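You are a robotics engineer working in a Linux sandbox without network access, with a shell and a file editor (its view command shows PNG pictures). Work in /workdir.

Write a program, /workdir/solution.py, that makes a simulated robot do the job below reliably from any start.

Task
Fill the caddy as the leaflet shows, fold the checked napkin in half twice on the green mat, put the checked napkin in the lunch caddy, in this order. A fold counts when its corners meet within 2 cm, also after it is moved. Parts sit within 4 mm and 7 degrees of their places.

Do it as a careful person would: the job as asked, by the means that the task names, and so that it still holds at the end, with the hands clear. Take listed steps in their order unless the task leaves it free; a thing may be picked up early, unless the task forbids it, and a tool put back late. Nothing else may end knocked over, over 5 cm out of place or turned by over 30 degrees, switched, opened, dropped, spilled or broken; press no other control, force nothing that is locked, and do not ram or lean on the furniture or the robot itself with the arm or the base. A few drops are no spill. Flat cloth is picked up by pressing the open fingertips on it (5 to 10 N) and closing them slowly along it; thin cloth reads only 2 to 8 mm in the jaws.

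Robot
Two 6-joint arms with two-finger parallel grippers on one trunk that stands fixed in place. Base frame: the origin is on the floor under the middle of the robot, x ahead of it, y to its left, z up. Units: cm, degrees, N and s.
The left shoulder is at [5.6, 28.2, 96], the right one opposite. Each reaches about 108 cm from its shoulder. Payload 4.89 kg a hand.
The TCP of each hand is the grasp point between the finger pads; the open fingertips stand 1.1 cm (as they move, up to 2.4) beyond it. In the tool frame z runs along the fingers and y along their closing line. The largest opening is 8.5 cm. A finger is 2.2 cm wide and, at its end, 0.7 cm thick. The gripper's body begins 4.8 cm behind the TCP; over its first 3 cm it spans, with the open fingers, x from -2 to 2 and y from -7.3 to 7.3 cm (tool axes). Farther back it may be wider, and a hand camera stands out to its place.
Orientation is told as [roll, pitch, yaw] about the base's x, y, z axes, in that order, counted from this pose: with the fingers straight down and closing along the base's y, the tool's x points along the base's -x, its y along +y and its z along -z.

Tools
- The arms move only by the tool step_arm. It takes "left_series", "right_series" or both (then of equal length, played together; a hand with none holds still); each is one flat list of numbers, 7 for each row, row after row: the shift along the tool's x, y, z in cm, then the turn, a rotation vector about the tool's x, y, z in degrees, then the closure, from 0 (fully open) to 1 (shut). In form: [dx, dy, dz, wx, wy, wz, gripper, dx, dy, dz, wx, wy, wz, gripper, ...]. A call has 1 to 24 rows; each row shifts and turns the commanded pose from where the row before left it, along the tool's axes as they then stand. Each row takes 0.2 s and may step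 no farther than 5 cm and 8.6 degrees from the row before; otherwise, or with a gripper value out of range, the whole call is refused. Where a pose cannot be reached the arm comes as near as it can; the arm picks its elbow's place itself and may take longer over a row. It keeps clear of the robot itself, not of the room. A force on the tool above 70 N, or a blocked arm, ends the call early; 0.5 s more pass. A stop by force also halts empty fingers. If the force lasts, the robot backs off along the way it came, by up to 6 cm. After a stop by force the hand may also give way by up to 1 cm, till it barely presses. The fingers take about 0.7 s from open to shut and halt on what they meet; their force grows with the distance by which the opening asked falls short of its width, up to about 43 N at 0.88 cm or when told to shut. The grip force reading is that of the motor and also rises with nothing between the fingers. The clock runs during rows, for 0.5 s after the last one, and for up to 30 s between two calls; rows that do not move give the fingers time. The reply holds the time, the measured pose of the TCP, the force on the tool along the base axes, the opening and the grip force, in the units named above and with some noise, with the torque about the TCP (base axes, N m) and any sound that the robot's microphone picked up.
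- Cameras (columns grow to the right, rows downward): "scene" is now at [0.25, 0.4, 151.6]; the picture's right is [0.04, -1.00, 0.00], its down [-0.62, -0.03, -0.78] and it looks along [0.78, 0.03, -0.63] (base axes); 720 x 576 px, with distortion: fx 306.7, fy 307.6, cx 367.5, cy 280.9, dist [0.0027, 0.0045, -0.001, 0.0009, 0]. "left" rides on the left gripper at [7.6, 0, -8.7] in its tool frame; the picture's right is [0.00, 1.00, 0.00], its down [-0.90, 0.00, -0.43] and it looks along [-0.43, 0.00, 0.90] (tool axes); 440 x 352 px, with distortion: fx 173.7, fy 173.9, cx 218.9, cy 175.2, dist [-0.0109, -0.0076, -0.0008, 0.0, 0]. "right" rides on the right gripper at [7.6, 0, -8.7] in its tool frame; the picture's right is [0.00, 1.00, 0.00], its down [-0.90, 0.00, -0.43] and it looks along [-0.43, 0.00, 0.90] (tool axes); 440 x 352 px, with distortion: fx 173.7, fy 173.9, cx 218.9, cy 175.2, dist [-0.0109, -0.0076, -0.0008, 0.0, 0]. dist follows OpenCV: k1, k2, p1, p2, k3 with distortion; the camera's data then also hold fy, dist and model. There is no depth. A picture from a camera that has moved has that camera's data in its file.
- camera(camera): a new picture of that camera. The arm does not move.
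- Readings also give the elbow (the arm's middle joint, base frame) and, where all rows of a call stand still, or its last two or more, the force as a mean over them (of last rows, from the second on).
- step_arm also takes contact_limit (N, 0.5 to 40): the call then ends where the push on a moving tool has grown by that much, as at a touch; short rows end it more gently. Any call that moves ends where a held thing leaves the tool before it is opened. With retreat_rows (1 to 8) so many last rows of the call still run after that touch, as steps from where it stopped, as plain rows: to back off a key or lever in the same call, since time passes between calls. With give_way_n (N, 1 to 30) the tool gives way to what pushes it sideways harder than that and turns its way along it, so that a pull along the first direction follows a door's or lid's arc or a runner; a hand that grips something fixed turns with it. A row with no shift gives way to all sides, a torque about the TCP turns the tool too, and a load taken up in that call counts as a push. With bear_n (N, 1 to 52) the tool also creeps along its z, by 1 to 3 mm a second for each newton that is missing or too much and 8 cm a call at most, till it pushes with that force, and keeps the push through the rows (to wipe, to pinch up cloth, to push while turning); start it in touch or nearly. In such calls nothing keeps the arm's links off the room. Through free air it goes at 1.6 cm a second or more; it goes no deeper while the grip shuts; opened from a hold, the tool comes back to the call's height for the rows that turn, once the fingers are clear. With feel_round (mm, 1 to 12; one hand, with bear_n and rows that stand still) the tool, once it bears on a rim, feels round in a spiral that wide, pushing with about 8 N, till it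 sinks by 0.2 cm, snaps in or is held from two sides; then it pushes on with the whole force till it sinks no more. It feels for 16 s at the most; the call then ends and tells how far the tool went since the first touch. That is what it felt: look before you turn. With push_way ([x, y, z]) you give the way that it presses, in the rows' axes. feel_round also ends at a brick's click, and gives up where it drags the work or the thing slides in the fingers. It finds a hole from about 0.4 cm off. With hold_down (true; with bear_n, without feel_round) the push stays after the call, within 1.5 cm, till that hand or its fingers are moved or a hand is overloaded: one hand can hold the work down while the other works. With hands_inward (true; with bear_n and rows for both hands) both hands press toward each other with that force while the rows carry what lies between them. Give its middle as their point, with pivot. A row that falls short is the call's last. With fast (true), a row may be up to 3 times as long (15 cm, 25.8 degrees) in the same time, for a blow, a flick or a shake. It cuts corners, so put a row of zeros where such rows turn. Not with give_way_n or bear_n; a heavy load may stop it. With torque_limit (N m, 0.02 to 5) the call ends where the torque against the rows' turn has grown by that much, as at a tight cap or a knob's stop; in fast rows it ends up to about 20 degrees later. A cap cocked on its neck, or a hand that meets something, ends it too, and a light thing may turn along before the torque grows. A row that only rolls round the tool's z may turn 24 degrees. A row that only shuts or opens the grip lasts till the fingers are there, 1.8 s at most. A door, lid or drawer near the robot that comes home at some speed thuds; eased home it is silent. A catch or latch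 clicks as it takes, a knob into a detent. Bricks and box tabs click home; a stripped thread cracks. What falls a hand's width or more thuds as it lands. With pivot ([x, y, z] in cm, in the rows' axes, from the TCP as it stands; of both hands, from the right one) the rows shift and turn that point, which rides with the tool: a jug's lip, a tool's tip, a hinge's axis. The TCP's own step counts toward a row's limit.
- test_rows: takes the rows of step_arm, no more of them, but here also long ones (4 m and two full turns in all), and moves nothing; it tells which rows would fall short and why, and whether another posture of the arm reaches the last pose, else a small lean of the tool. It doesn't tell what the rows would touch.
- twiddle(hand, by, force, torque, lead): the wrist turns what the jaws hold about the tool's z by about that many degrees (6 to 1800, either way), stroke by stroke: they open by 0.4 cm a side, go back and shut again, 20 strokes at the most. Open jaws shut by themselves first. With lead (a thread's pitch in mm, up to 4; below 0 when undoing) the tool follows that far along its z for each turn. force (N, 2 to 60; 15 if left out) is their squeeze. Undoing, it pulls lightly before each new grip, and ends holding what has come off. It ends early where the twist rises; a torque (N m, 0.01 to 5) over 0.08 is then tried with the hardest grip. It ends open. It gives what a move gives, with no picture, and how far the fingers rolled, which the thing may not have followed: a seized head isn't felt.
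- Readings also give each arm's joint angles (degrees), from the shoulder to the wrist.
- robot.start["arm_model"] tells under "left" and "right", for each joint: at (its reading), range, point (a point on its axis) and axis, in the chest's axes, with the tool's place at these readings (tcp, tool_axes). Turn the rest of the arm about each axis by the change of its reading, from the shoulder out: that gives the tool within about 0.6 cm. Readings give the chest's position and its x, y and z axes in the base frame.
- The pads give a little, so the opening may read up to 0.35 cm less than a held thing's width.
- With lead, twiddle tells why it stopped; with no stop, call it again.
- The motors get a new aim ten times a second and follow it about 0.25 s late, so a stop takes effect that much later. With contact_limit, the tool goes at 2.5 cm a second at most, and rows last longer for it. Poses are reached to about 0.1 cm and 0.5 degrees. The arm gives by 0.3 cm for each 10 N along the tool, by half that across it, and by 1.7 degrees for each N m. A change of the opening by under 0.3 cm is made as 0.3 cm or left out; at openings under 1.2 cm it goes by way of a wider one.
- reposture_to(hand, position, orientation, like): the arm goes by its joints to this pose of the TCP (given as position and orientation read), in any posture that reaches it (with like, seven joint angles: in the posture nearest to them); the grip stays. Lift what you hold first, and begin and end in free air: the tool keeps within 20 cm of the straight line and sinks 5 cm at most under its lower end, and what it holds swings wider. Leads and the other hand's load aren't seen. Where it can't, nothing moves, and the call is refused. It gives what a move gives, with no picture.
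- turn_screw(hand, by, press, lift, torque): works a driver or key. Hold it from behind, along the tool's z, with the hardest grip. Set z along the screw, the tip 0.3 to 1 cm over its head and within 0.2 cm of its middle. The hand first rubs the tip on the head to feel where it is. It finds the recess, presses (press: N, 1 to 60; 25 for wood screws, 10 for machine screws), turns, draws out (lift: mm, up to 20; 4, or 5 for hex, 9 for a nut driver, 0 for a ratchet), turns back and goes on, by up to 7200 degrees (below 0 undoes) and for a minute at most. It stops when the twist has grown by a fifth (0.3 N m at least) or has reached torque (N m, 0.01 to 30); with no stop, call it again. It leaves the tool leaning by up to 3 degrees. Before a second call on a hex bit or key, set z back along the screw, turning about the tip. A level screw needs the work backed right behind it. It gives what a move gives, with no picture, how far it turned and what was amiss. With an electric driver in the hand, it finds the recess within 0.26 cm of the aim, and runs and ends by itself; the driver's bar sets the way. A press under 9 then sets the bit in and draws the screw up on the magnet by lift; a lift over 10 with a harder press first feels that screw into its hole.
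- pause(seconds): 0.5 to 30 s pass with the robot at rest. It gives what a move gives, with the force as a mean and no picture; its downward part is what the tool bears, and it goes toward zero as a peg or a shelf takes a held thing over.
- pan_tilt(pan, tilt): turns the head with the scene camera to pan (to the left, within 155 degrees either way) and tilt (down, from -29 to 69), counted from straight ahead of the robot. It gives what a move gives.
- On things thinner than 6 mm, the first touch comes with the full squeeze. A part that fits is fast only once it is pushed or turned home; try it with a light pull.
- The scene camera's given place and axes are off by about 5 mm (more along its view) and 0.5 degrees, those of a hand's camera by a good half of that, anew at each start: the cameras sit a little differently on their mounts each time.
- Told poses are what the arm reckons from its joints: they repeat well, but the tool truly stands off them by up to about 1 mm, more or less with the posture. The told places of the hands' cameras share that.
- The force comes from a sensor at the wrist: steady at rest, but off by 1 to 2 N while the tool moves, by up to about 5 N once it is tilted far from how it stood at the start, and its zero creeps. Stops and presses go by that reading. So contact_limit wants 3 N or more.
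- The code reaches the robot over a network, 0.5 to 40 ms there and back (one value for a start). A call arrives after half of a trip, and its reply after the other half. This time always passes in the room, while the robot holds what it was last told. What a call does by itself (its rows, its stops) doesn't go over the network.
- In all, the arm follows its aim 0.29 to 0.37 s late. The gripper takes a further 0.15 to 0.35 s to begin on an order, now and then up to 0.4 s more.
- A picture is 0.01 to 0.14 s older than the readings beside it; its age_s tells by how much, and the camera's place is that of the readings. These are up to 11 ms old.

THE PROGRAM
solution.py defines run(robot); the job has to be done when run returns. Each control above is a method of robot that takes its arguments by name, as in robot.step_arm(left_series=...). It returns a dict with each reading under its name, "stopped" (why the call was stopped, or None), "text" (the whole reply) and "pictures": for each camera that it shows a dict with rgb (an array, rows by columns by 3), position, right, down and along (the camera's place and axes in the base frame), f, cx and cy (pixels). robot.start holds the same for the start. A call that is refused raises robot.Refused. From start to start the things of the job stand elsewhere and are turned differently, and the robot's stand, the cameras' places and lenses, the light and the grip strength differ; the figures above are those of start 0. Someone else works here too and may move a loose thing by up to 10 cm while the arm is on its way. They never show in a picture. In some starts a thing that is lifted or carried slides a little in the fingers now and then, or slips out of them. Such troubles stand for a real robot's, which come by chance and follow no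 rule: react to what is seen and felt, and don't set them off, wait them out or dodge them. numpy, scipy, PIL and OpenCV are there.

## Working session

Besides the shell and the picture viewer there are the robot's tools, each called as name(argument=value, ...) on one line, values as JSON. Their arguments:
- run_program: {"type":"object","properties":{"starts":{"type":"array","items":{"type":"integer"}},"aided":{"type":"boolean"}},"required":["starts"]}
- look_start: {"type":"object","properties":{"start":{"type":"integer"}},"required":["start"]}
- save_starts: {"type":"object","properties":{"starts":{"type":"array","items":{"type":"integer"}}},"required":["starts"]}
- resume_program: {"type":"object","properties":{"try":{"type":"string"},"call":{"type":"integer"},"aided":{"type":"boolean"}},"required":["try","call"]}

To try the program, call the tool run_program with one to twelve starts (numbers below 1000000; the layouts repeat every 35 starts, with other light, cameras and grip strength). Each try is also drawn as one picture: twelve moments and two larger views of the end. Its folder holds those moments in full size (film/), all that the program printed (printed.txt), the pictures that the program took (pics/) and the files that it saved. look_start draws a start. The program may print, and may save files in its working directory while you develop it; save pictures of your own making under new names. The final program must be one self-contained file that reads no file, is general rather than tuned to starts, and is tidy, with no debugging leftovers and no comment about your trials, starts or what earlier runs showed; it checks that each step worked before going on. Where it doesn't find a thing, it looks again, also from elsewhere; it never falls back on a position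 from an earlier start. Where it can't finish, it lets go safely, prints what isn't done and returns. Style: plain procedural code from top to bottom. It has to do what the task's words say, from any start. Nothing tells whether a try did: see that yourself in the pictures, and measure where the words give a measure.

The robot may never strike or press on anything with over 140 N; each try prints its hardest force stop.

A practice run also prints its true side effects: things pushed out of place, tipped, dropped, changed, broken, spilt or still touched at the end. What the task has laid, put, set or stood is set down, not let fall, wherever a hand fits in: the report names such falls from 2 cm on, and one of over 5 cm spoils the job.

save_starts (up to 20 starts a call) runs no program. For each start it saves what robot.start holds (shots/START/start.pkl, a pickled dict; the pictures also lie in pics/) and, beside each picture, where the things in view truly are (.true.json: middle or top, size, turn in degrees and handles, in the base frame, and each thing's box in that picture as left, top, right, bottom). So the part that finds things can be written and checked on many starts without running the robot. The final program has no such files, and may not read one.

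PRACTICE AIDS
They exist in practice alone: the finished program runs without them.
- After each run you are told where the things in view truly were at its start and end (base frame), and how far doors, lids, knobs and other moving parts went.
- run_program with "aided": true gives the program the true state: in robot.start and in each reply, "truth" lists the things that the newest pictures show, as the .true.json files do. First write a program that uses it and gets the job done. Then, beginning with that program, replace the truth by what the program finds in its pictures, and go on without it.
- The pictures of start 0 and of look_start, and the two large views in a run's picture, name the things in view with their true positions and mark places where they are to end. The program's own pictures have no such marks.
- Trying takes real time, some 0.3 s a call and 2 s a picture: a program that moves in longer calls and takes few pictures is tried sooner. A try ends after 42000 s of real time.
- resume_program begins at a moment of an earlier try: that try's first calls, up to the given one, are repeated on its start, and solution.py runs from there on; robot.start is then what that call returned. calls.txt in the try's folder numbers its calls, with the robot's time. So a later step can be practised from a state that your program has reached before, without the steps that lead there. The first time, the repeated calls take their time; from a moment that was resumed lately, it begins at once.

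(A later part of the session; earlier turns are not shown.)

run_program(starts=[11,18,100,101,102,103,104,105], aided=true)

```text
start 11: the program ran to its end; ended at 285 s after 155 calls; force stops 0; side effects: none; picture: runs/015_start11/film.png
truly, at the start (base frame, cm): salt shaker middle [65.8, -4.5, 77.3], turned -69.0 degrees; pepper shaker middle [87.1, -5.3, 77.3], turned -85.0 degrees; dill shaker middle [79.4, 1.3, 77.3], turned -102.0 degrees; match safe middle [72.4, -49.6, 77.8], turned -93.0 degrees; oil bottle middle [78.0, -39.2, 78.8], turned -87.0 degrees; enamel cup middle [70.3, 4.8, 76.5], turned -118.0 degrees; enamel cup middle [77.6, -6.6, 76.5], turned -80.0 degrees; enamel cup middle [67.7, -42.7, 76.5], turned -69.0 degrees; enamel cup middle [78.9, -47.2, 76.5], turned -85.0 degrees; checked napkin middle [92.0, 18.9, 74.0], its own corners [[77.0, 33.8, 74.2], [77.0, 4.0, 74.0], [107.0, 3.9, 74.0], [107.0, 34.0, 74.0]], 100% lying open; green mat top [102.5, -11.5, 74.0], turned -90.0 degrees; lunch caddy top [74.2, -23.0, 74.6], turned -90.0 degrees; lunch caddy middle [80.5, -23.0, 76.0], turned -90.0 degrees
truly, at the end (base frame, cm): salt shaker middle [88.5, -14.8, 77.9], turned -69.0 degrees; pepper shaker middle [88.4, -20.2, 77.9], turned -85.0 degrees; dill shaker middle [88.3, -25.7, 77.9], turned -102.0 degrees; match safe middle [88.4, -31.1, 78.4], turned -93.0 degrees; oil bottle middle [94.4, -30.4, 79.4], turned -117.0 degrees; enamel cup middle [94.5, -15.5, 77.1], turned -118.0 degrees; enamel cup middle [94.4, -23.0, 81.2], turned -96.0 degrees; enamel cup middle [94.5, -23.0, 77.1], turned -68.0 degrees; enamel cup middle [94.5, -15.5, 81.2], turned -114.0 degrees; checked napkin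 middle [92.0, 18.9, 74.0], its own corners [[77.0, 33.8, 74.2], [77.0, 4.0, 74.0], [107.0, 3.9, 74.0], [107.0, 34.0, 74.0]], 100% lying open; green mat top [102.5, -11.5, 74.0], turned -90.0 degrees; lunch caddy top [74.2, -23.0, 74.6], turned -90.0 degrees; lunch caddy middle [80.5, -23.0, 76.0], turned -90.0 degrees; loon t-shirt middle [116.3, -38.1, 76.6], its own corners (two of the hem, then the upper outer ends) [[118.6, -43.6, 74.6], [113.9, -41.0, 74.2], [119.6, -37.1, 74.1], [101.7, -38.2, 74.7]], the middle of its top edge [112.5, -34.1, 74.2], 20% lying open

start 18: the program ran to its end; ended at 318 s after 185 calls; force stops 0; side effects: none; picture: runs/015_start18/film.png
truly, at the start (base frame, cm): salt shaker middle [71.9, 12.3, 77.3], turned -94.0 degrees; pepper shaker middle [89.0, 14.5, 77.3], turned -106.0 degrees; dill shaker middle [77.3, 21.7, 77.3], turned -84.0 degrees; match safe middle [72.6, -30.0, 77.8], turned -91.0 degrees; oil bottle middle [78.8, -20.1, 78.8], turned -65.0 degrees; enamel cup middle [68.0, 21.3, 76.5], turned -88.0 degrees; enamel cup middle [79.2, 13.8, 76.5], turned -84.0 degrees; enamel cup middle [71.0, -19.5, 76.5], turned -84.0 degrees; enamel cup middle [80.6, -29.0, 76.5], turned -68.0 degrees; checked napkin middle [92.0, 38.9, 74.0], its own corners [[77.0, 53.8, 74.2], [77.0, 24.0, 74.0], [107.0, 23.9, 74.0], [107.0, 54.0, 74.0]], 100% lying open; green mat top [102.5, 8.5, 74.0], turned -90.0 degrees; lunch caddy top [74.2, -3.0, 74.6], turned -90.0 degrees; lunch caddy middle [80.5, -3.0, 76.0], turned -90.0 degrees
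truly, at the end (base frame, cm): salt shaker middle [88.5, 5.0, 77.9], turned -141.0 degrees; pepper shaker middle [88.4, -0.4, 77.9], turned -107.0 degrees; dill shaker middle [88.6, -5.6, 77.9], turned -83.0 degrees; match safe middle [88.6, -11.2, 78.4], turned -90.0 degrees; oil bottle middle [94.7, -10.4, 79.4], turned -65.0 degrees; enamel cup middle [94.6, 4.3, 77.1], turned -89.0 degrees; enamel cup middle [94.6, 4.3, 81.2], turned -114.0 degrees; enamel cup middle [94.7, -2.9, 81.2], turned -95.0 degrees; enamel cup middle [94.6, -3.0, 77.1], turned -93.0 degrees; checked napkin middle [92.0, 38.9, 74.0], its own corners [[77.0, 53.8, 74.2], [77.0, 24.0, 74.0], [107.0, 23.9, 74.0], [107.0, 54.0, 74.0]], 100% lying open; green mat top [102.5, 8.5, 74.0], turned -90.0 degrees; lunch caddy top [74.2, -3.0, 74.6], turned -90.0 degrees; lunch caddy middle [80.5, -3.0, 76.0], turned -90.0 degrees; loon t-shirt middle [116.3, -18.1, 76.6], its own corners (two of the hem, then the upper outer ends) [[118.6, -23.6, 74.6], [113.9, -21.0, 74.2], [119.6, -17.1, 74.1], [101.7, -18.2, 74.7]], the middle of its top edge [112.5, -14.1, 74.2], 20% lying open

start 100: the program ran to its end; ended at 422 s after 239 calls; force stops 0; side effects: none; picture: runs/015_start100/film.png
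truly, at the start (base frame, cm): salt shaker middle [67.0, 3.9, 77.3], turned -99.0 degrees; pepper shaker middle [86.0, 3.8, 77.3], turned -122.0 degrees; dill shaker middle [79.2, 9.8, 77.3], turned -93.0 degrees; match safe middle [72.5, -37.1, 77.8], turned -68.0 degrees; oil bottle middle [80.3, -30.6, 78.8], turned -82.0 degrees; enamel cup middle [71.5, 11.4, 76.5], turned -95.0 degrees; enamel cup middle [78.3, 3.1, 76.5], turned -99.0 degrees; enamel cup middle [66.8, -29.5, 76.5], turned -89.0 degrees; enamel cup middle [79.1, -40.0, 76.5], turned -89.0 degrees; checked napkin middle [92.0, 28.9, 74.0], its own corners [[77.0, 43.8, 74.2], [77.0, 14.0, 74.0], [107.0, 13.9, 74.0], [107.0, 44.0, 74.0]], 100% lying open; green mat top [102.5, -1.5, 74.0], turned -90.0 degrees; lunch caddy top [74.2, -13.0, 74.6], turned -90.0 degrees; lunch caddy middle [80.5, -13.0, 76.0], turned -90.0 degrees
truly, at the end (base frame, cm): salt shaker middle [88.6, -4.9, 77.9], turned -100.0 degrees; pepper shaker middle [88.5, -10.2, 77.9], turned -117.0 degrees; dill shaker middle [88.4, -15.6, 77.9], turned -93.0 degrees; match safe middle [72.5, -37.1, 77.8], turned -68.0 degrees; oil bottle middle [94.5, -20.4, 79.4], turned -82.0 degrees; enamel cup middle [94.6, -5.5, 77.1], turned -91.0 degrees; enamel cup middle [94.5, -13.0, 81.2], turned -123.0 degrees; enamel cup middle [94.6, -5.5, 81.2], turned -19.0 degrees; enamel cup middle [94.5, -13.0, 77.1], turned -84.0 degrees; checked napkin middle [92.0, 28.9, 74.0], its own corners [[77.0, 43.8, 74.2], [77.0, 14.0, 74.0], [107.0, 13.9, 74.0], [107.0, 44.0, 74.0]], 100% lying open; green mat top [102.5, -1.5, 74.0], turned -90.0 degrees; lunch caddy top [74.2, -13.0, 74.6], turned -90.0 degrees; lunch caddy middle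 [80.5, -13.0, 76.0], turned -90.0 degrees; lunch caddy leaflet middle [124.9, 8.5, 87.3], turned -96.0 degrees; wing nut middle [94.0, 47.0, 76.9], turned -10.0 degrees; crank handle middle [99.0, 46.9, 77.5], turned 180.0 degrees
Not done: the caddy is not filled.

start 101: the program ran to its end; ended at 543 s after 294 calls; force stops 0; side effects: none; picture: runs/015_start101/film.png
truly, at the start (base frame, cm): salt shaker middle [77.9, 1.6, 77.3], turned -102.0 degrees; pepper shaker middle [94.8, 0.2, 77.3], turned -88.0 degrees; dill shaker middle [83.3, 6.2, 77.3], turned -87.0 degrees; match safe middle [74.0, -44.7, 77.8], turned -74.0 degrees; oil bottle middle [86.7, -35.5, 78.8], turned -82.0 degrees; enamel cup middle [72.8, 9.9, 76.5], turned -89.0 degrees; enamel cup middle [86.4, -1.0, 76.5], turned -103.0 degrees; enamel cup middle [79.1, -35.6, 76.5], turned -109.0 degrees; enamel cup middle [88.1, -43.6, 76.5], turned -82.0 degrees; checked napkin middle [97.0, 23.9, 74.0], its own corners [[82.0, 38.8, 74.2], [82.0, 9.0, 74.0], [112.0, 8.9, 74.0], [112.0, 39.0, 74.0]], 100% lying open; green mat top [107.5, -6.5, 74.0], turned -90.0 degrees; lunch caddy top [79.2, -18.0, 74.6], turned -90.0 degrees; lunch caddy middle [85.5, -18.0, 76.0], turned -90.0 degrees
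truly, at the end (base frame, cm): salt shaker middle [93.5, -9.9, 77.9], turned -105.0 degrees; pepper shaker middle [93.4, -15.2, 77.9], turned -88.0 degrees; dill shaker middle [93.3, -20.6, 77.9], turned -86.0 degrees; match safe middle [74.0, -44.7, 77.8], turned -74.0 degrees; oil bottle middle [99.5, -25.4, 79.4], turned -79.0 degrees; enamel cup middle [99.5, -10.5, 77.1], turned -89.0 degrees; enamel cup middle [99.4, -18.0, 81.2], turned -36.0 degrees; enamel cup middle [99.5, -18.0, 77.1], turned -104.0 degrees; enamel cup middle [99.4, -10.6, 81.2], turned -116.0 degrees; checked napkin middle [97.0, 23.9, 74.0], its own corners [[82.0, 38.8, 74.2], [82.0, 9.0, 74.0], [112.0, 8.9, 74.0], [112.0, 39.0, 74.0]], 100% lying open; green mat top [107.5, -6.5, 74.0], turned -90.0 degrees; lunch caddy top [79.2, -18.0, 74.6], turned -90.0 degrees; lunch caddy middle [85.5, -18.0, 76.0], turned -90.0 degrees; wing nut middle [99.0, 42.0, 76.9], turned -10.0 degrees; crank handle middle [104.0, 41.9, 77.5], turned 180.0 degrees
Not done: the caddy is not filled.

start 102: the program ran to its end; ended at 250 s after 136 calls; force stops 0; side effects: none; picture: runs/015_start102/film.png
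truly, at the start (base frame, cm): salt shaker middle [76.6, -2.7, 77.3], turned -110.0 degrees; pepper shaker middle [95.1, -1.2, 77.3], turned -91.0 degrees; dill shaker middle [83.7, 4.9, 77.3], turned -86.0 degrees; match safe middle [75.5, -44.4, 77.8], turned -71.0 degrees; oil bottle middle [85.3, -35.4, 78.8], turned -119.0 degrees; enamel cup middle [76.1, 7.8, 76.5], turned -76.0 degrees; enamel cup middle [85.9, -1.3, 76.5], turned -94.0 degrees; enamel cup middle [77.2, -34.8, 76.5], turned -73.0 degrees; enamel cup middle [87.3, -42.8, 76.5], turned -83.0 degrees; checked napkin middle [97.0, 23.9, 74.0], its own corners [[82.0, 38.8, 74.2], [82.0, 9.0, 74.0], [112.0, 8.9, 74.0], [112.0, 39.0, 74.0]], 100% lying open; green mat top [107.5, -6.5, 74.0], turned -90.0 degrees; lunch caddy top [79.2, -18.0, 74.6], turned -90.0 degrees; lunch caddy middle [85.5, -18.0, 76.0], turned -90.0 degrees
truly, at the end (base frame, cm): salt shaker middle [93.3, -10.1, 77.9], turned -170.0 degrees; pepper shaker middle [93.4, -15.4, 77.9], turned -90.0 degrees; dill shaker middle [93.4, -20.7, 77.9], turned -87.0 degrees; match safe middle [93.4, -26.1, 78.4], turned -72.0 degrees; oil bottle middle [99.6, -25.4, 79.4], turned -119.0 degrees; enamel cup middle [99.5, -10.7, 77.1], turned -76.0 degrees; enamel cup middle [99.5, -18.0, 81.2], turned -114.0 degrees; enamel cup middle [99.3, -10.7, 81.2], turned -9.0 degrees; enamel cup middle [99.5, -18.1, 77.1], turned -134.0 degrees; checked napkin middle [97.0, 23.9, 74.0], its own corners [[82.0, 38.8, 74.2], [82.0, 9.0, 74.0], [112.0, 8.9, 74.0], [112.0, 39.0, 74.0]], 100% lying open; green mat top [107.5, -6.5, 74.0], turned -90.0 degrees; lunch caddy top [79.2, -18.0, 74.6], turned -90.0 degrees; lunch caddy middle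 [85.5, -18.0, 76.0], turned -90.0 degrees; loon t-shirt middle [121.3, -33.1, 76.6], its own corners (two of the hem, then the upper outer ends) [[123.6, -38.6, 74.6], [118.9, -36.0, 74.2], [124.6, -32.1, 74.1], [106.7, -33.2, 74.7]], the middle of its top edge [117.5, -29.1, 74.2], 20% lying open

start 103: the program ran to its end; ended at 267 s after 149 calls; force stops 0; side effects: none; picture: runs/015_start103/film.png
truly, at the start (base frame, cm): salt shaker middle [69.7, 1.2, 77.3], turned -80.0 degrees; pepper shaker middle [87.8, -0.7, 77.3], turned -90.0 degrees; dill shaker middle [78.5, 5.7, 77.3], turned -90.0 degrees; match safe middle [68.9, -44.5, 77.8], turned -93.0 degrees; oil bottle middle [84.1, -35.8, 78.8], turned -80.0 degrees; enamel cup middle [69.8, 9.4, 76.5], turned -92.0 degrees; enamel cup middle [79.6, -1.1, 76.5], turned -102.0 degrees; enamel cup middle [72.1, -37.9, 76.5], turned -87.0 degrees; enamel cup middle [80.9, -43.1, 76.5], turned -80.0 degrees; checked napkin middle [92.0, 23.9, 74.0], its own corners [[77.0, 38.8, 74.2], [77.0, 9.0, 74.0], [107.0, 8.9, 74.0], [107.0, 39.0, 74.0]], 100% lying open; green mat top [102.5, -6.5, 74.0], turned -90.0 degrees; lunch caddy top [74.2, -18.0, 74.6], turned -90.0 degrees; wing nut middle [94.0, 42.0, 76.9], turned -10.0 degrees; nylon washer middle [94.0, 47.0, 76.9], turned 180.0 degrees; crank handle middle [99.0, 41.9, 77.5], turned 180.0 degrees
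truly, at the end (base frame, cm): salt shaker middle [88.4, -10.0, 77.9], turned -80.0 degrees; pepper shaker middle [88.5, -15.4, 77.9], turned -89.0 degrees; dill shaker middle [88.5, -20.8, 77.9], turned -90.0 degrees; match safe middle [88.4, -26.1, 78.4], turned -93.0 degrees; oil bottle middle [94.6, -25.4, 79.4], turned -80.0 degrees; enamel cup middle [94.5, -18.1, 77.1], turned -56.0 degrees; enamel cup middle [94.6, -18.1, 81.2], turned -113.0 degrees; enamel cup middle [94.5, -10.7, 81.2], turned -122.0 degrees; enamel cup middle [94.6, -10.7, 77.1], turned -95.0 degrees; checked napkin middle [92.0, 23.9, 74.0], its own corners [[77.0, 38.8, 74.2], [77.0, 9.0, 74.0], [107.0, 8.9, 74.0], [107.0, 39.0, 74.0]], 100% lying open; green mat top [102.5, -6.5, 74.0], turned -90.0 degrees; lunch caddy top [74.2, -18.0, 74.6], turned -90.0 degrees; lunch caddy middle [80.5, -18.0, 76.0], turned -90.0 degrees; loon t-shirt middle [116.3, -33.1, 76.6], its own corners (two of the hem, then the upper outer ends) [[118.6, -38.6, 74.6], [113.9, -36.0, 74.2], [119.6, -32.1, 74.1], [101.7, -33.2, 74.7]], the middle of its top edge [112.5, -29.1, 74.2], 20% lying open

start 104: the program ran to its end; ended at 390 s after 227 calls; force stops 0; side effects: none; picture: runs/015_start104/film.png
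truly, at the start (base frame, cm): salt shaker middle [70.5, 6.4, 77.3], turned -105.0 degrees; pepper shaker middle [88.6, 2.3, 77.3], turned -78.0 degrees; dill shaker middle [82.0, 11.1, 77.3], turned -93.0 degrees; match safe middle [71.8, -39.7, 77.8], turned -98.0 degrees; oil bottle middle [81.3, -32.2, 78.8], turned -116.0 degrees; enamel cup middle [68.8, 15.2, 76.5], turned -85.0 degrees; enamel cup middle [77.8, 4.2, 76.5], turned -95.0 degrees; enamel cup middle [69.7, -32.7, 76.5], turned -77.0 degrees; enamel cup middle [81.1, -39.9, 76.5], turned -91.0 degrees; checked napkin middle [92.0, 28.9, 74.0], its own corners [[77.0, 43.8, 74.2], [77.0, 14.0, 74.0], [107.0, 13.9, 74.0], [107.0, 44.0, 74.0]], 100% lying open; green mat top [102.5, -1.5, 74.0], turned -90.0 degrees; lunch caddy top [74.2, -13.0, 74.6], turned -90.0 degrees; wing nut middle [94.0, 47.0, 76.9], turned -10.0 degrees; nylon washer middle [94.0, 52.0, 76.9], turned 180.0 degrees; crank handle middle [99.0, 46.9, 77.5], turned 180.0 degrees; axle spacer middle [94.0, 57.0, 76.7], turned 180.0 degrees
truly, at the end (base frame, cm): salt shaker middle [88.4, -5.0, 77.9], turned -105.0 degrees; pepper shaker middle [88.5, -10.3, 77.9], turned -138.0 degrees; dill shaker middle [88.4, -15.7, 77.9], turned -93.0 degrees; oil bottle middle [94.6, -20.5, 79.4], turned -116.0 degrees; enamel cup middle [94.5, -5.6, 77.1], turned -75.0 degrees; enamel cup middle [94.6, -13.0, 81.2], turned -160.0 degrees; enamel cup middle [94.5, -5.6, 81.2], turned -43.0 degrees; enamel cup middle [94.5, -13.0, 77.1], turned -122.0 degrees; checked napkin middle [92.0, 28.9, 74.0], its own corners [[77.0, 43.8, 74.2], [77.0, 14.0, 74.0], [107.0, 13.9, 74.0], [107.0, 44.0, 74.0]], 100% lying open; green mat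 top [102.5, -1.5, 74.0], turned -90.0 degrees; lunch caddy top [74.2, -13.0, 74.6], turned -90.0 degrees; lunch caddy middle [80.5, -13.0, 76.0], turned -90.0 degrees; lunch caddy leaflet middle [126.5, 6.6, 87.3], turned -91.0 degrees; wing nut middle [94.0, 47.0, 76.9], turned -10.0 degrees; crank handle middle [99.0, 46.9, 77.5], turned 180.0 degrees
Not done: the caddy is not filled.

start 105: the program ran to its end; ended at 253 s after 140 calls; force stops 0; side effects: none; picture: runs/015_start105/film.png
truly, at the start (base frame, cm): salt shaker middle [66.1, 3.3, 77.3], turned -88.0 degrees; pepper shaker middle [88.8, 4.0, 77.3], turned -79.0 degrees; dill shaker middle [79.5, 11.4, 77.3], turned -102.0 degrees; match safe middle [69.6, -37.5, 77.8], turned -98.0 degrees; oil bottle middle [78.8, -32.0, 78.8], turned -109.0 degrees; enamel cup middle [69.9, 12.7, 76.5], turned -92.0 degrees; enamel cup middle [75.6, 3.9, 76.5], turned -85.0 degrees; enamel cup middle [70.4, -30.5, 76.5], turned -74.0 degrees; enamel cup middle [80.6, -39.9, 76.5], turned -93.0 degrees; checked napkin middle [92.0, 28.9, 74.0], its own corners [[77.0, 43.8, 74.2], [77.0, 14.0, 74.0], [107.0, 13.9, 74.0], [107.0, 44.0, 74.0]], 100% lying open; green mat top [102.5, -1.5, 74.0], turned -90.0 degrees; lunch caddy top [74.2, -13.0, 74.6], turned -90.0 degrees; lunch caddy middle [80.5, -13.0, 76.0], turned -90.0 degrees; wing nut middle [94.0, 47.0, 76.9], turned -10.0 degrees; crank handle middle [99.0, 46.9, 77.5], turned 180.0 degrees; nylon washer middle [94.0, 52.0, 76.9], turned 180.0 degrees
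truly, at the end (base frame, cm): salt shaker middle [88.5, -5.0, 77.9], turned -89.0 degrees; pepper shaker middle [88.5, -10.4, 77.9], turned -89.0 degrees; dill shaker middle [88.4, -15.8, 77.9], turned -101.0 degrees; match safe middle [88.4, -21.1, 78.4], turned -98.0 degrees; oil bottle middle [94.6, -20.3, 79.4], turned -109.0 degrees; enamel cup middle [94.5, -5.7, 77.1], turned -92.0 degrees; enamel cup middle [94.5, -5.7, 81.2], turned -125.0 degrees; enamel cup middle [94.5, -13.0, 81.2], turned -84.0 degrees; enamel cup middle [94.6, -13.0, 77.1], turned -132.0 degrees; checked napkin middle [92.0, 28.9, 74.0], its own corners [[77.0, 43.8, 74.2], [77.0, 14.0, 74.0], [107.0, 13.9, 74.0], [107.0, 44.0, 74.0]], 100% lying open; green mat top [102.5, -1.5, 74.0], turned -90.0 degrees; lunch caddy top [74.2, -13.0, 74.6], turned -90.0 degrees; lunch caddy middle [80.5, -13.0, 76.0], turned -90.0 degrees; loon t-shirt middle [116.3, -28.1, 76.6], its own corners (two of the hem, then the upper outer ends) [[118.6, -33.6, 74.6], [113.9, -31.0, 74.2], [119.6, -27.1, 74.1], [101.7, -28.2, 74.7]], the middle of its top edge [112.5, -24.1, 74.2], 20% lying open
```

```bash
cd /workdir; ls runs | tail -9
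```

```text
014_start4
015_start100
015_start101
015_start102
015_start103
015_start104
015_start105
015_start11
015_start18
```

```bash
cd /workdir; grep -H "END" runs/015_*/log.txt | cut -c5-; for s in 11 18 100 101 102 103 104 105; do echo == $s; grep -E "STOP|STRAYED|RETRY|OTHER|HEARD|ASIDE|calibrate" runs/015_start$s/log.txt | cut -c1-170 | head -14; done
```

```text
/015_start100/log.txt:239  422.3 END real 576.41
/015_start101/log.txt:294  543.1 END real 761.87
/015_start102/log.txt:136  250.4 END real 371.39
/015_start103/log.txt:149  266.7 END real 435.31
/015_start104/log.txt:227  389.8 END real 522.19
/015_start105/log.txt:140  252.8 END real 363.52
/015_start11/log.txt:155  284.9 END real 438.83
/015_start18/log.txt:185  318.4 END real 466.91
== 11
 13   17.5 calibrate [ 80.38 -23.1    0.06  74.14   0.25   0.19  -0.21  -0.01   0.27  -0.04] 1.00
 77  140.7 SET ASIDE oil [70.34  2.85 74.14]
 80  146.2 HEARD (heard: thud)
 80  148.0 STOP stopped in row 3 (right hand): the held thing left the tool; the commanded pose is now the measured one
 83  150.2 RETRY oil
== 18
 13   16.6 calibrate [80.53 -3.14  0.03 74.19 -0.11 -0.05  0.2   0.14  0.09  0.17] 0.99
 91  158.4 RETRY salt
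104  185.2 STOP stopped in row 5 (right hand): the held thing left the tool; the commanded pose is now the measured one
105  185.2 RETRY salt
== 100
 13   17.5 calibrate [ 80.55 -12.99   0.05  74.01  -0.07  -0.09  -0.07  -0.02   0.25  -0.03] 0.99
 23   39.5 STOP stopped in row 6 (right hand): the held thing left the tool; the commanded pose is now the measured one
 24   39.5 RETRY cup
138  254.0 RETRY dill
155  279.7 RETRY dill
172  308.3 RETRY dill
189  337.1 RETRY dill
206  365.7 RETRY dill
223  394.3 RETRY dill
== 101
 13   17.9 calibrate [ 85.43 -17.85   0.15  74.02   0.14   0.25  -0.    -0.18   0.04  -0.02] 0.99
 64  121.2 STOP stopped in row 8 (right hand): the held thing left the tool; the commanded pose is now the measured one
 65  121.2 RETRY cup
 79  151.9 SET ASIDE cup [ 85.45 -43.83  74.02]
 86  167.4 RETRY cup
113  221.6 SET ASIDE oil [ 85.5  -43.9   74.02]
115  225.1 STOP stopped in row 8 (right hand): the held thing left the tool; the commanded pose is now the measured one
118  228.4 RETRY oil
130  254.0 STOP stopped in row 4 (right hand): the held thing left the tool; the commanded pose is now the measured one
131  254.0 RETRY oil
193  369.5 RETRY dill
210  396.6 RETRY dill
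227  425.7 RETRY dill
244  455.4 RETRY dill
== 102
 13   18.1 calibrate [ 85.41 -18.12   0.12  74.03   0.23  -0.    -0.62   0.04   0.39  -0.08] 1.00
== 103
 13   17.9 calibrate [ 80.55 -18.09   0.03  73.91  -0.18  -0.2    0.48   0.04  -0.    -0.28] 1.00
== 104
 13   16.7 calibrate [ 80.58 -13.02   0.03  74.     0.28   0.08  -0.53  -0.26   0.51  -0.03] 0.99
126  224.2 RETRY dill
143  249.5 RETRY dill
160  276.9 RETRY dill
177  305.6 RETRY dill
194  333.8 RETRY dill
211  361.1 RETRY dill
== 105
 13   16.8 calibrate [ 80.44 -13.18  -0.01  73.87   0.18   0.06   0.21  -0.54   0.23  -0.15] 0.99
```

```bash
cd /workdir; awk '$1>=66 && $1<=96' runs/015_start11/log.txt | grep -v cand | cut -c1-190; echo; awk '$1>=84 && $1<=120' runs/015_start18/log.txt | grep -v cand| cut -c1-190;
```

```text
 66  124.3 lowered cup short 0.01 (0.40 -0.60 1.90) 5.36
 69  127.2 sits cup [-0.09  0.08  0.  ] 0.89
 69  127.2 PLAN oil ([ 77.92 -39.19  74.14] (20 60 35))
 71  129.8 there oil [-0.02 -0.1   0.  ] 0.92 0.96
 73  135.0    true oil (78.00 -39.20 78.80) rel [ 0.14  0.08 -1.94] tilt 0 yaw -87.00
 73  135.0 there oil [-0.03 -0.04  0.  ] 0.82 0.99
 74  136.9 grip 3.83 21.70
 74  136.9 carry oil height 5.50
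 77  140.7    true oil (94.50 -30.30 84.40) rel [-0.03  0.06 -1.91] tilt 0 yaw -112.00
 77  140.7 held oil [-0.05 -0.3 ] 0.34 [-0.53 -3.94] 0.40
 77  140.7 SET ASIDE oil [70.34  2.85 74.14]
 77  140.7 carry oil height 11.20
 80  146.2 HEARD (heard: thud)
 80  148.0 STOP stopped in row 3 (right hand): the held thing left the tool; the commanded pose is now the measured one
 83  150.2 RETRY oil
 85  155.3 track [ 80.38 -23.08   0.09] 0.99
 89  160.8 LOOSE ((matches [ 72.38 -49.57] 1.00) (oil [70.26  2.54] 1.00) (dill [79.18  1.21] 1.00) (salt [65.75 -4.62] 1.00) (pepper [86.91 -5.34] 1.00))
 89  160.8 PLAN oil ([70.26  2.54 74.14] (20 35 35))
 91  165.1 there oil [-0.06  0.06  0.  ] 0.86 0.90
 93  170.2    true oil (70.40 2.70 78.80) rel [ 0.28  0.12 -1.93] tilt 0 yaw -117.00
 93  170.2 there oil [0.02 0.   0.  ] 0.80 1.00
 94  172.4 grip 3.83 18.20
 94  172.4 carry oil height 11.20

 86  150.2 sits oil [0.05 0.06 0.  ] 0.75
 86  150.2 PLAN salt ([72.   12.15 74.19] (38 75 10))
 88  153.2 there salt [-0.03 -0.04  0.  ] 0.80 0.87
 90  158.4    true salt (71.90 12.30 77.30) rel [-0.04  0.19 -2.56] tilt 0 yaw -94.00
 90  158.4 there salt [-0.05  0.08  0.  ] 0.52 0.29
 91  158.4 RETRY salt
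 94  165.9 track [80.54 -3.12  0.  ] 0.98
 98  171.5 LOOSE ((matches [ 72.66 -30.03] 1.00) (dill [77.23 21.52] 1.00) (pepper [88.97 14.38] 1.00) (salt [71.96 12.15] 1.00))
 98  171.5 PLAN salt ([71.96 12.15 74.19] (38 75 10))
100  176.1 there salt [ 0.01 -0.03  0.  ] 0.77 0.86
102  181.3    true salt (71.90 12.30 77.30) rel [-0.09  0.1  -2.48] tilt 0 yaw -94.00
102  181.3 there salt [-0.05  0.04  0.  ] 0.45 0.32
103  183.5 grip 3.11 20.50
103  183.5 carry salt height 6.00
104  185.2 STOP stopped in row 5 (right hand): the held thing left the tool; the commanded pose is now the measured one
105  185.2 RETRY salt
108  192.0 track [80.54 -3.16  0.06] 0.99
112  197.6 LOOSE ((matches [ 72.68 -30.06] 1.00) (dill [77.24 21.51] 1.00) (pepper [88.99 14.37] 1.00) (salt [71.53 12.85] 1.00))
112  197.6 PLAN salt ([71.53 12.85 74.19] (38 55 10))
114  201.9 there salt [-0.03 -0.01  0.  ] 0.83 0.84
116  207.1    true salt (71.50 13.00 77.40) rel [-0.02  0.17 -2.35] tilt 0 yaw -95.00
116  207.1 there salt [0.02 0.09 0.  ] 0.62 0.47
117  209.3 grip 3.11 20.10
117  209.3 carry salt height 6.00
120  213.5    true salt (88.50 5.00 83.40) rel [ 0.07  0.05 -2.4 ] tilt 0 yaw -141.00
120  213.5 held salt [0.01 2.03] 0.60 [-0.06  4.75] 0.76
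120  213.5 track [80.55 -3.14  0.08] 0.98
```

```bash
cd /workdir; awk '$1>=57 && $1<=146' runs/015_start101/log.txt | grep -v -E "cand|track|LOOSE" | cut -c1-150; grep -h "sits" runs/015_*/log.txt | awk '{print $4}' | sort | uniq -c >/dev/null; for k in cup oil salt pepper dill matches; do echo $k $(grep -h "sits $k" runs/015_*/log.txt | awk '{print $NF}'); done
```

```text
 58  107.8 sits cup [-0.07  0.09  0.  ] 0.81
 58  107.8 PLAN cup ([86.3  -0.73 74.02] (32 85 50))
 60  111.6 there cup [-0.03 -0.11  0.  ] 0.72 0.99
 62  116.9    true cup (86.40 -1.00 76.50) rel [ 0.19 -0.17 -2.37] tilt 0 yaw -103.00
 62  116.9 there cup [0.07 0.12 0.  ] 0.50 1.00
 63  119.0 grip 5.33 35.90
 63  119.0 carry cup height 11.20
 64  121.2 STOP stopped in row 8 (right hand): the held thing left the tool; the commanded pose is now the measured one
 65  121.2 RETRY cup
 71  133.0 PLAN cup ([90.68  4.9  74.02] (26 -20 50))
 73  138.7 there cup [ 0.01 -0.18  0.  ] 0.59 0.91
 75  144.0    true cup (90.70 4.50 76.50) rel [ 0.   -0.3  -2.48] tilt 0 yaw -107.00
 75  144.0 there cup [ 0.03 -0.01  0.  ] 0.67 0.82
 76  146.4 grip 5.40 35.90
 76  146.4 carry cup height 11.20
 79  151.9    true cup (99.40 -17.80 87.70) rel [ 0.   -0.01 -2.44] tilt 0 yaw -37.00
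 79  151.9 held cup [ 0.07 -1.33] 0.31 [ 0.12 -2.55] 0.41
 79  151.9 SET ASIDE cup [ 85.45 -43.83  74.02]
 79  151.9 carry cup height 11.20
 86  167.4 RETRY cup
 92  178.5 PLAN cup ([ 85.5  -43.6   74.02] (20 45 45))
 94  185.3 there cup [-0.04 -0.04  0.  ] 0.69 0.99
 96  190.6    true cup (85.50 -43.80 76.50) rel [ 0.   -0.19 -2.45] tilt 0 yaw -37.00
 96  190.6 there cup [ 0.03 -0.01  0.  ] 0.64 1.00
 97  193.0 grip 5.33 35.10
 97  193.0 carry cup height 11.20
100  198.5    true cup (99.50 -18.00 87.70) rel [-0.03 -0.13 -2.46] tilt 0 yaw -37.00
100  198.5 held cup [-0.07  0.03] 0.45 [-0.13 -1.4 ] 0.45
102  204.1 lowered cup short 0.03 (-1.20 -0.50 1.50) 5.33
105  207.3 sits cup [-0.18  0.02  0.  ] 0.70
105  207.3 PLAN oil ([ 86.71 -35.3   74.02] (20 35 35))
107  210.1 there oil [-0.07 -0.06  0.  ] 0.84 0.90
109  215.3    true oil (86.70 -35.50 78.80) rel [ 0.05 -0.17 -1.75] tilt 0 yaw -82.00
109  215.3 there oil [ 0.03 -0.03  0.  ] 0.78 0.99
110  217.7 grip 3.84 22.70
110  217.7 carry oil height 5.50
113  221.6    true oil (99.40 -25.30 84.40) rel [ 0.03 -0.12 -1.69] tilt 0 yaw -82.00
113  221.6 held oil [-0.06  0.01] 0.32 [-0.06  0.06] 0.32
113  221.6 SET ASIDE oil [ 85.5  -43.9   74.02]
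113  221.6 carry oil height 5.52
115  225.1 STOP stopped in row 8 (right hand): the held thing left the tool; the commanded pose is now the measured one
118  228.4 RETRY oil
124  239.4 PLAN oil ([ 91.62 -35.66  74.02] (20 35 35))
126  244.8 there oil [-0.06 -0.07  0.  ] 0.86 0.91
128  250.2    true oil (91.60 -35.90 78.80) rel [ 0.09 -0.15 -1.69] tilt 0 yaw -82.00
128  250.2 there oil [0.01 0.01 0.  ] 0.78 0.98
129  252.6 grip 3.84 22.50
129  252.6 carry oil height 5.40
130  254.0 STOP stopped in row 4 (right hand): the held thing left the tool; the commanded pose is now the measured one
131  254.0 RETRY oil
138  266.0 PLAN oil ([ 91.21 -35.82  74.02] (20 35 35))
140  271.6 there oil [-0.09 -0.04  0.  ] 0.88 0.90
142  276.9    true oil (91.20 -36.00 78.80) rel [ 0.05 -0.14 -1.79] tilt 0 yaw -79.00
142  276.9 there oil [ 0.   -0.02  0.  ] 0.72 0.99
143  279.2 grip 3.84 22.80
143  279.2 carry oil height 5.40
146  282.9    true oil (99.50 -25.30 84.20) rel [ 0.05 -0.12 -1.76] tilt 0 yaw -79.00
146  282.9 held oil [-0.05 -0.51] 0.43 [-0.05 -0.51] 0.43
cup 0.64 0.66 0.81 0.89 0.61 0.65 0.81 0.70 0.65 0.68 0.64 0.86 0.66 0.68 0.72 0.86 0.70 0.64 0.77 0.82 0.59 0.65 0.86 0.82 0.69 0.72 0.74 0.89 0.65 0.70 0.73 0.88
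oil 0.78 0.78 0.70 0.67 0.66 0.72 0.75 0.75
salt 0.53 0.67 0.73 0.65 0.62 0.67 0.65 0.67
pepper 0.42 0.50 0.47 0.45 0.52 0.48 0.38 0.52
dill 0.47 0.42 0.38 0.47 0.43 0.47 0.42 0.48
matches 0.64 0.50 0.42 0.60 0.70
```

```bash
cd /workdir; ls; ls src dev runs; wc -l src/*; cat dev/mk.sh; cat src/a_head.py
```

```text
__pycache__
dev
pics
runs
shots
solution.py
src
start0
dev:
a.png
b.png
base.py
c.png
colstat.py
crop.py
fitdims.py
harness.py
hooks.py
kin.py
mk.sh
mont.py
ortho.py
p1_motion.py
prof.py
summ.py
t.py
t1.py
t2.py
t3.py
t4.py
t5.py
t6.py
t7.py
t8.py
x_cloth.py
x_fill.py
x_pinch.py
x_run.py
zoom.py

runs:
002_start1
004_start0
005_start0
006_start0
007_start0
008_start0
009_start0
010_start0
011_start0
012_start0
013_start1
013_start11
013_start18
013_start4
014_start4
015_start100
015_start101
015_start102
015_start103
015_start104
015_start105
015_start11
015_start18

src:
a_head.py
b_motion.py
c_vision.py
d_fill.py
z_run.py
   57 src/a_head.py
  137 src/b_motion.py
  330 src/c_vision.py
  281 src/d_fill.py
    9 src/z_run.py
  814 total
#!/bin/bash
# mk.sh dev [extra files] | final
cd /workdir
if [ "$1" = final ]; then cat src/[a-z]_*.py | grep -v '#DBG' > solution.py; else shift; cat src/[a-z]_*.py "$@" dev/hooks.py > solution.py; fi
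python -m py_compile solution.py && wc -l solution.py
"""Fill the lunch caddy, fold the checked napkin twice and lay it in the caddy's tray.

Lengths are in cm, angles in degrees, places in the robot's base frame unless said otherwise.
"""
import cv2
import numpy as np
from scipy.ndimage import gaussian_filter1d
from scipy.optimize import least_squares
from scipy.spatial.transform import Rotation

UP = np.array([0.0, 0.0, 1.0])
FINGERS_DOWN = np.diag([-1.0, 1.0, -1.0])
HANDS = ('left', 'right')
ARM_BASE = {'left': np.array([6.0, 42.0, 96.0]), 'right': np.array([6.0, -42.0, 96.0])}
WIDE = 8.5

# The caddy in its own frame: origin on the mat under its middle, x toward the end with the holes.
CADDY_HALF = np.array([17.5, 11.3])
RIM, BLOCK_TOP, FLOOR = 4.0, 2.9, 0.6
BLOCK_FRONT = 4.12
HOLES = {'left cup': (14.0, 7.38, 2.82), 'middle cup': (14.0, 0.0, 2.82), 'oil': (14.0, -7.38, 2.12),
         'salt': (7.92, 8.08, 1.68), 'pepper': (7.92, 2.69, 1.68), 'dill': (7.92, -2.69, 1.68),
         'matches': (7.92, -8.08, 1.68)}

# The leaflet's steps: what goes into which hole, and how high its foot then stands.
LEAFLET = [('cup', 'left cup', FLOOR), ('cup', 'middle cup', FLOOR),
           ('cup', 'left cup', FLOOR + 4.1), ('cup', 'middle cup', FLOOR + 4.1), ('oil', 'oil', FLOOR),
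           ('salt', 'salt', FLOOR), ('pepper', 'pepper', FLOOR), ('dill', 'dill', FLOOR),
           ('matches', 'matches', FLOOR)]

# Parts are round. rings: (height, radius, from, to) of their edges, in degrees round from the side in view;
# sides: (from, to, radius); patches: (height, radius, colour); hold: height of the grasp point over the foot.
SHAKER = dict(radius=1.56, height=6.7, hold=5.6, sides=[(0.5, 5.2, 1.52), (5.7, 6.3, 1.52)],
              rings=[(0.03, 1.48, 6, 66), (5.46, 1.56, 6, 66), (6.58, 1.46, 100, 174)])
PARTS = {
    'cup': dict(radius=2.68, height=5.0, hold=4.9, sides=[(1.2, 4.4, 2.66)],
                rings=[(0.0, 2.27, 4, 36), (4.75, 2.7, 6, 66), (4.91, 2.34, 6, 66), (4.92, 2.36, 100, 174),
                       (4.95, 2.68, 70, 130)],
                patches=[(1.8, 2.68, 'blue'), (3.0, 2.68, 'blue'), (4.1, 2.68, 'blue'), (5.0, 1.2, 'blue')]),
    'oil': dict(radius=2.0, height=9.7, hold=6.6, sides=[(0.6, 6.3, 1.97), (8.8, 9.5, 1.02)],
                rings=[(0.08, 1.93, 6, 66), (8.51, 0.98, 10, 60), (9.68, 0.96, 105, 170)],
                patches=[(1.2, 2.0, 'yellow'), (2.6, 2.0, 'yellow'), (7.1, 1.7, 'yellow'), (9.7, 0.3, 'red')]),
    'matches': dict(radius=1.6, height=7.6, hold=6.6, sides=[(0.5, 5.8, 1.52), (6.3, 7.3, 1.63)],
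                    rings=[(0.02, 1.5, 6, 66), (7.48, 1.57, 100, 174)],
                    patches=[(1.0, 1.56, 'orange'), (2.0, 1.56, 'orange'), (3.1, 1.56, 'orange'),
                             (6.7, 1.65, 'orange')]),
    **{kind: dict(SHAKER, patches=[(0.9, 1.56, colour), (1.8, 1.56, colour), (2.7, 1.56, colour), (6.6, 0.7, 'grey')])
       for kind, colour in (('salt', 'grey'), ('pepper', 'black'), ('dill', 'green'))}}

# Colours, each a stretch between two shades: log of red/green, blue/green and brightness, against the mat's.
COLOURS = {'mat': ((0, 0, -0.8), (0, 0, 0.3)), 'blue': ((-0.05, 0.17, -0.8), (-0.1, 0.85, -1.6)),
           'black': ((0.07, -0.05, -1.2), (0.07, -0.05, -2.2)), 'green': ((-0.13, -0.17, -0.9), (-0.3, -0.45, -1.2)),
           'grey': ((0.15, 0.09, -0.5), (0.25, 0.2, 0.7)), 'yellow': ((0.1, -0.25, -0.8), (0.45, -1.3, -0.5)),
           'orange': ((0.68, -0.3, -0.8), (1.05, -0.8, -0.6)), 'red': ((0.6, 0.17, 0.1), (1.3, 0.05, -0.5)),
           'wood': ((0.25, -0.04, 0.45), (0.55, -0.35, 0.0))}

state = {}
```

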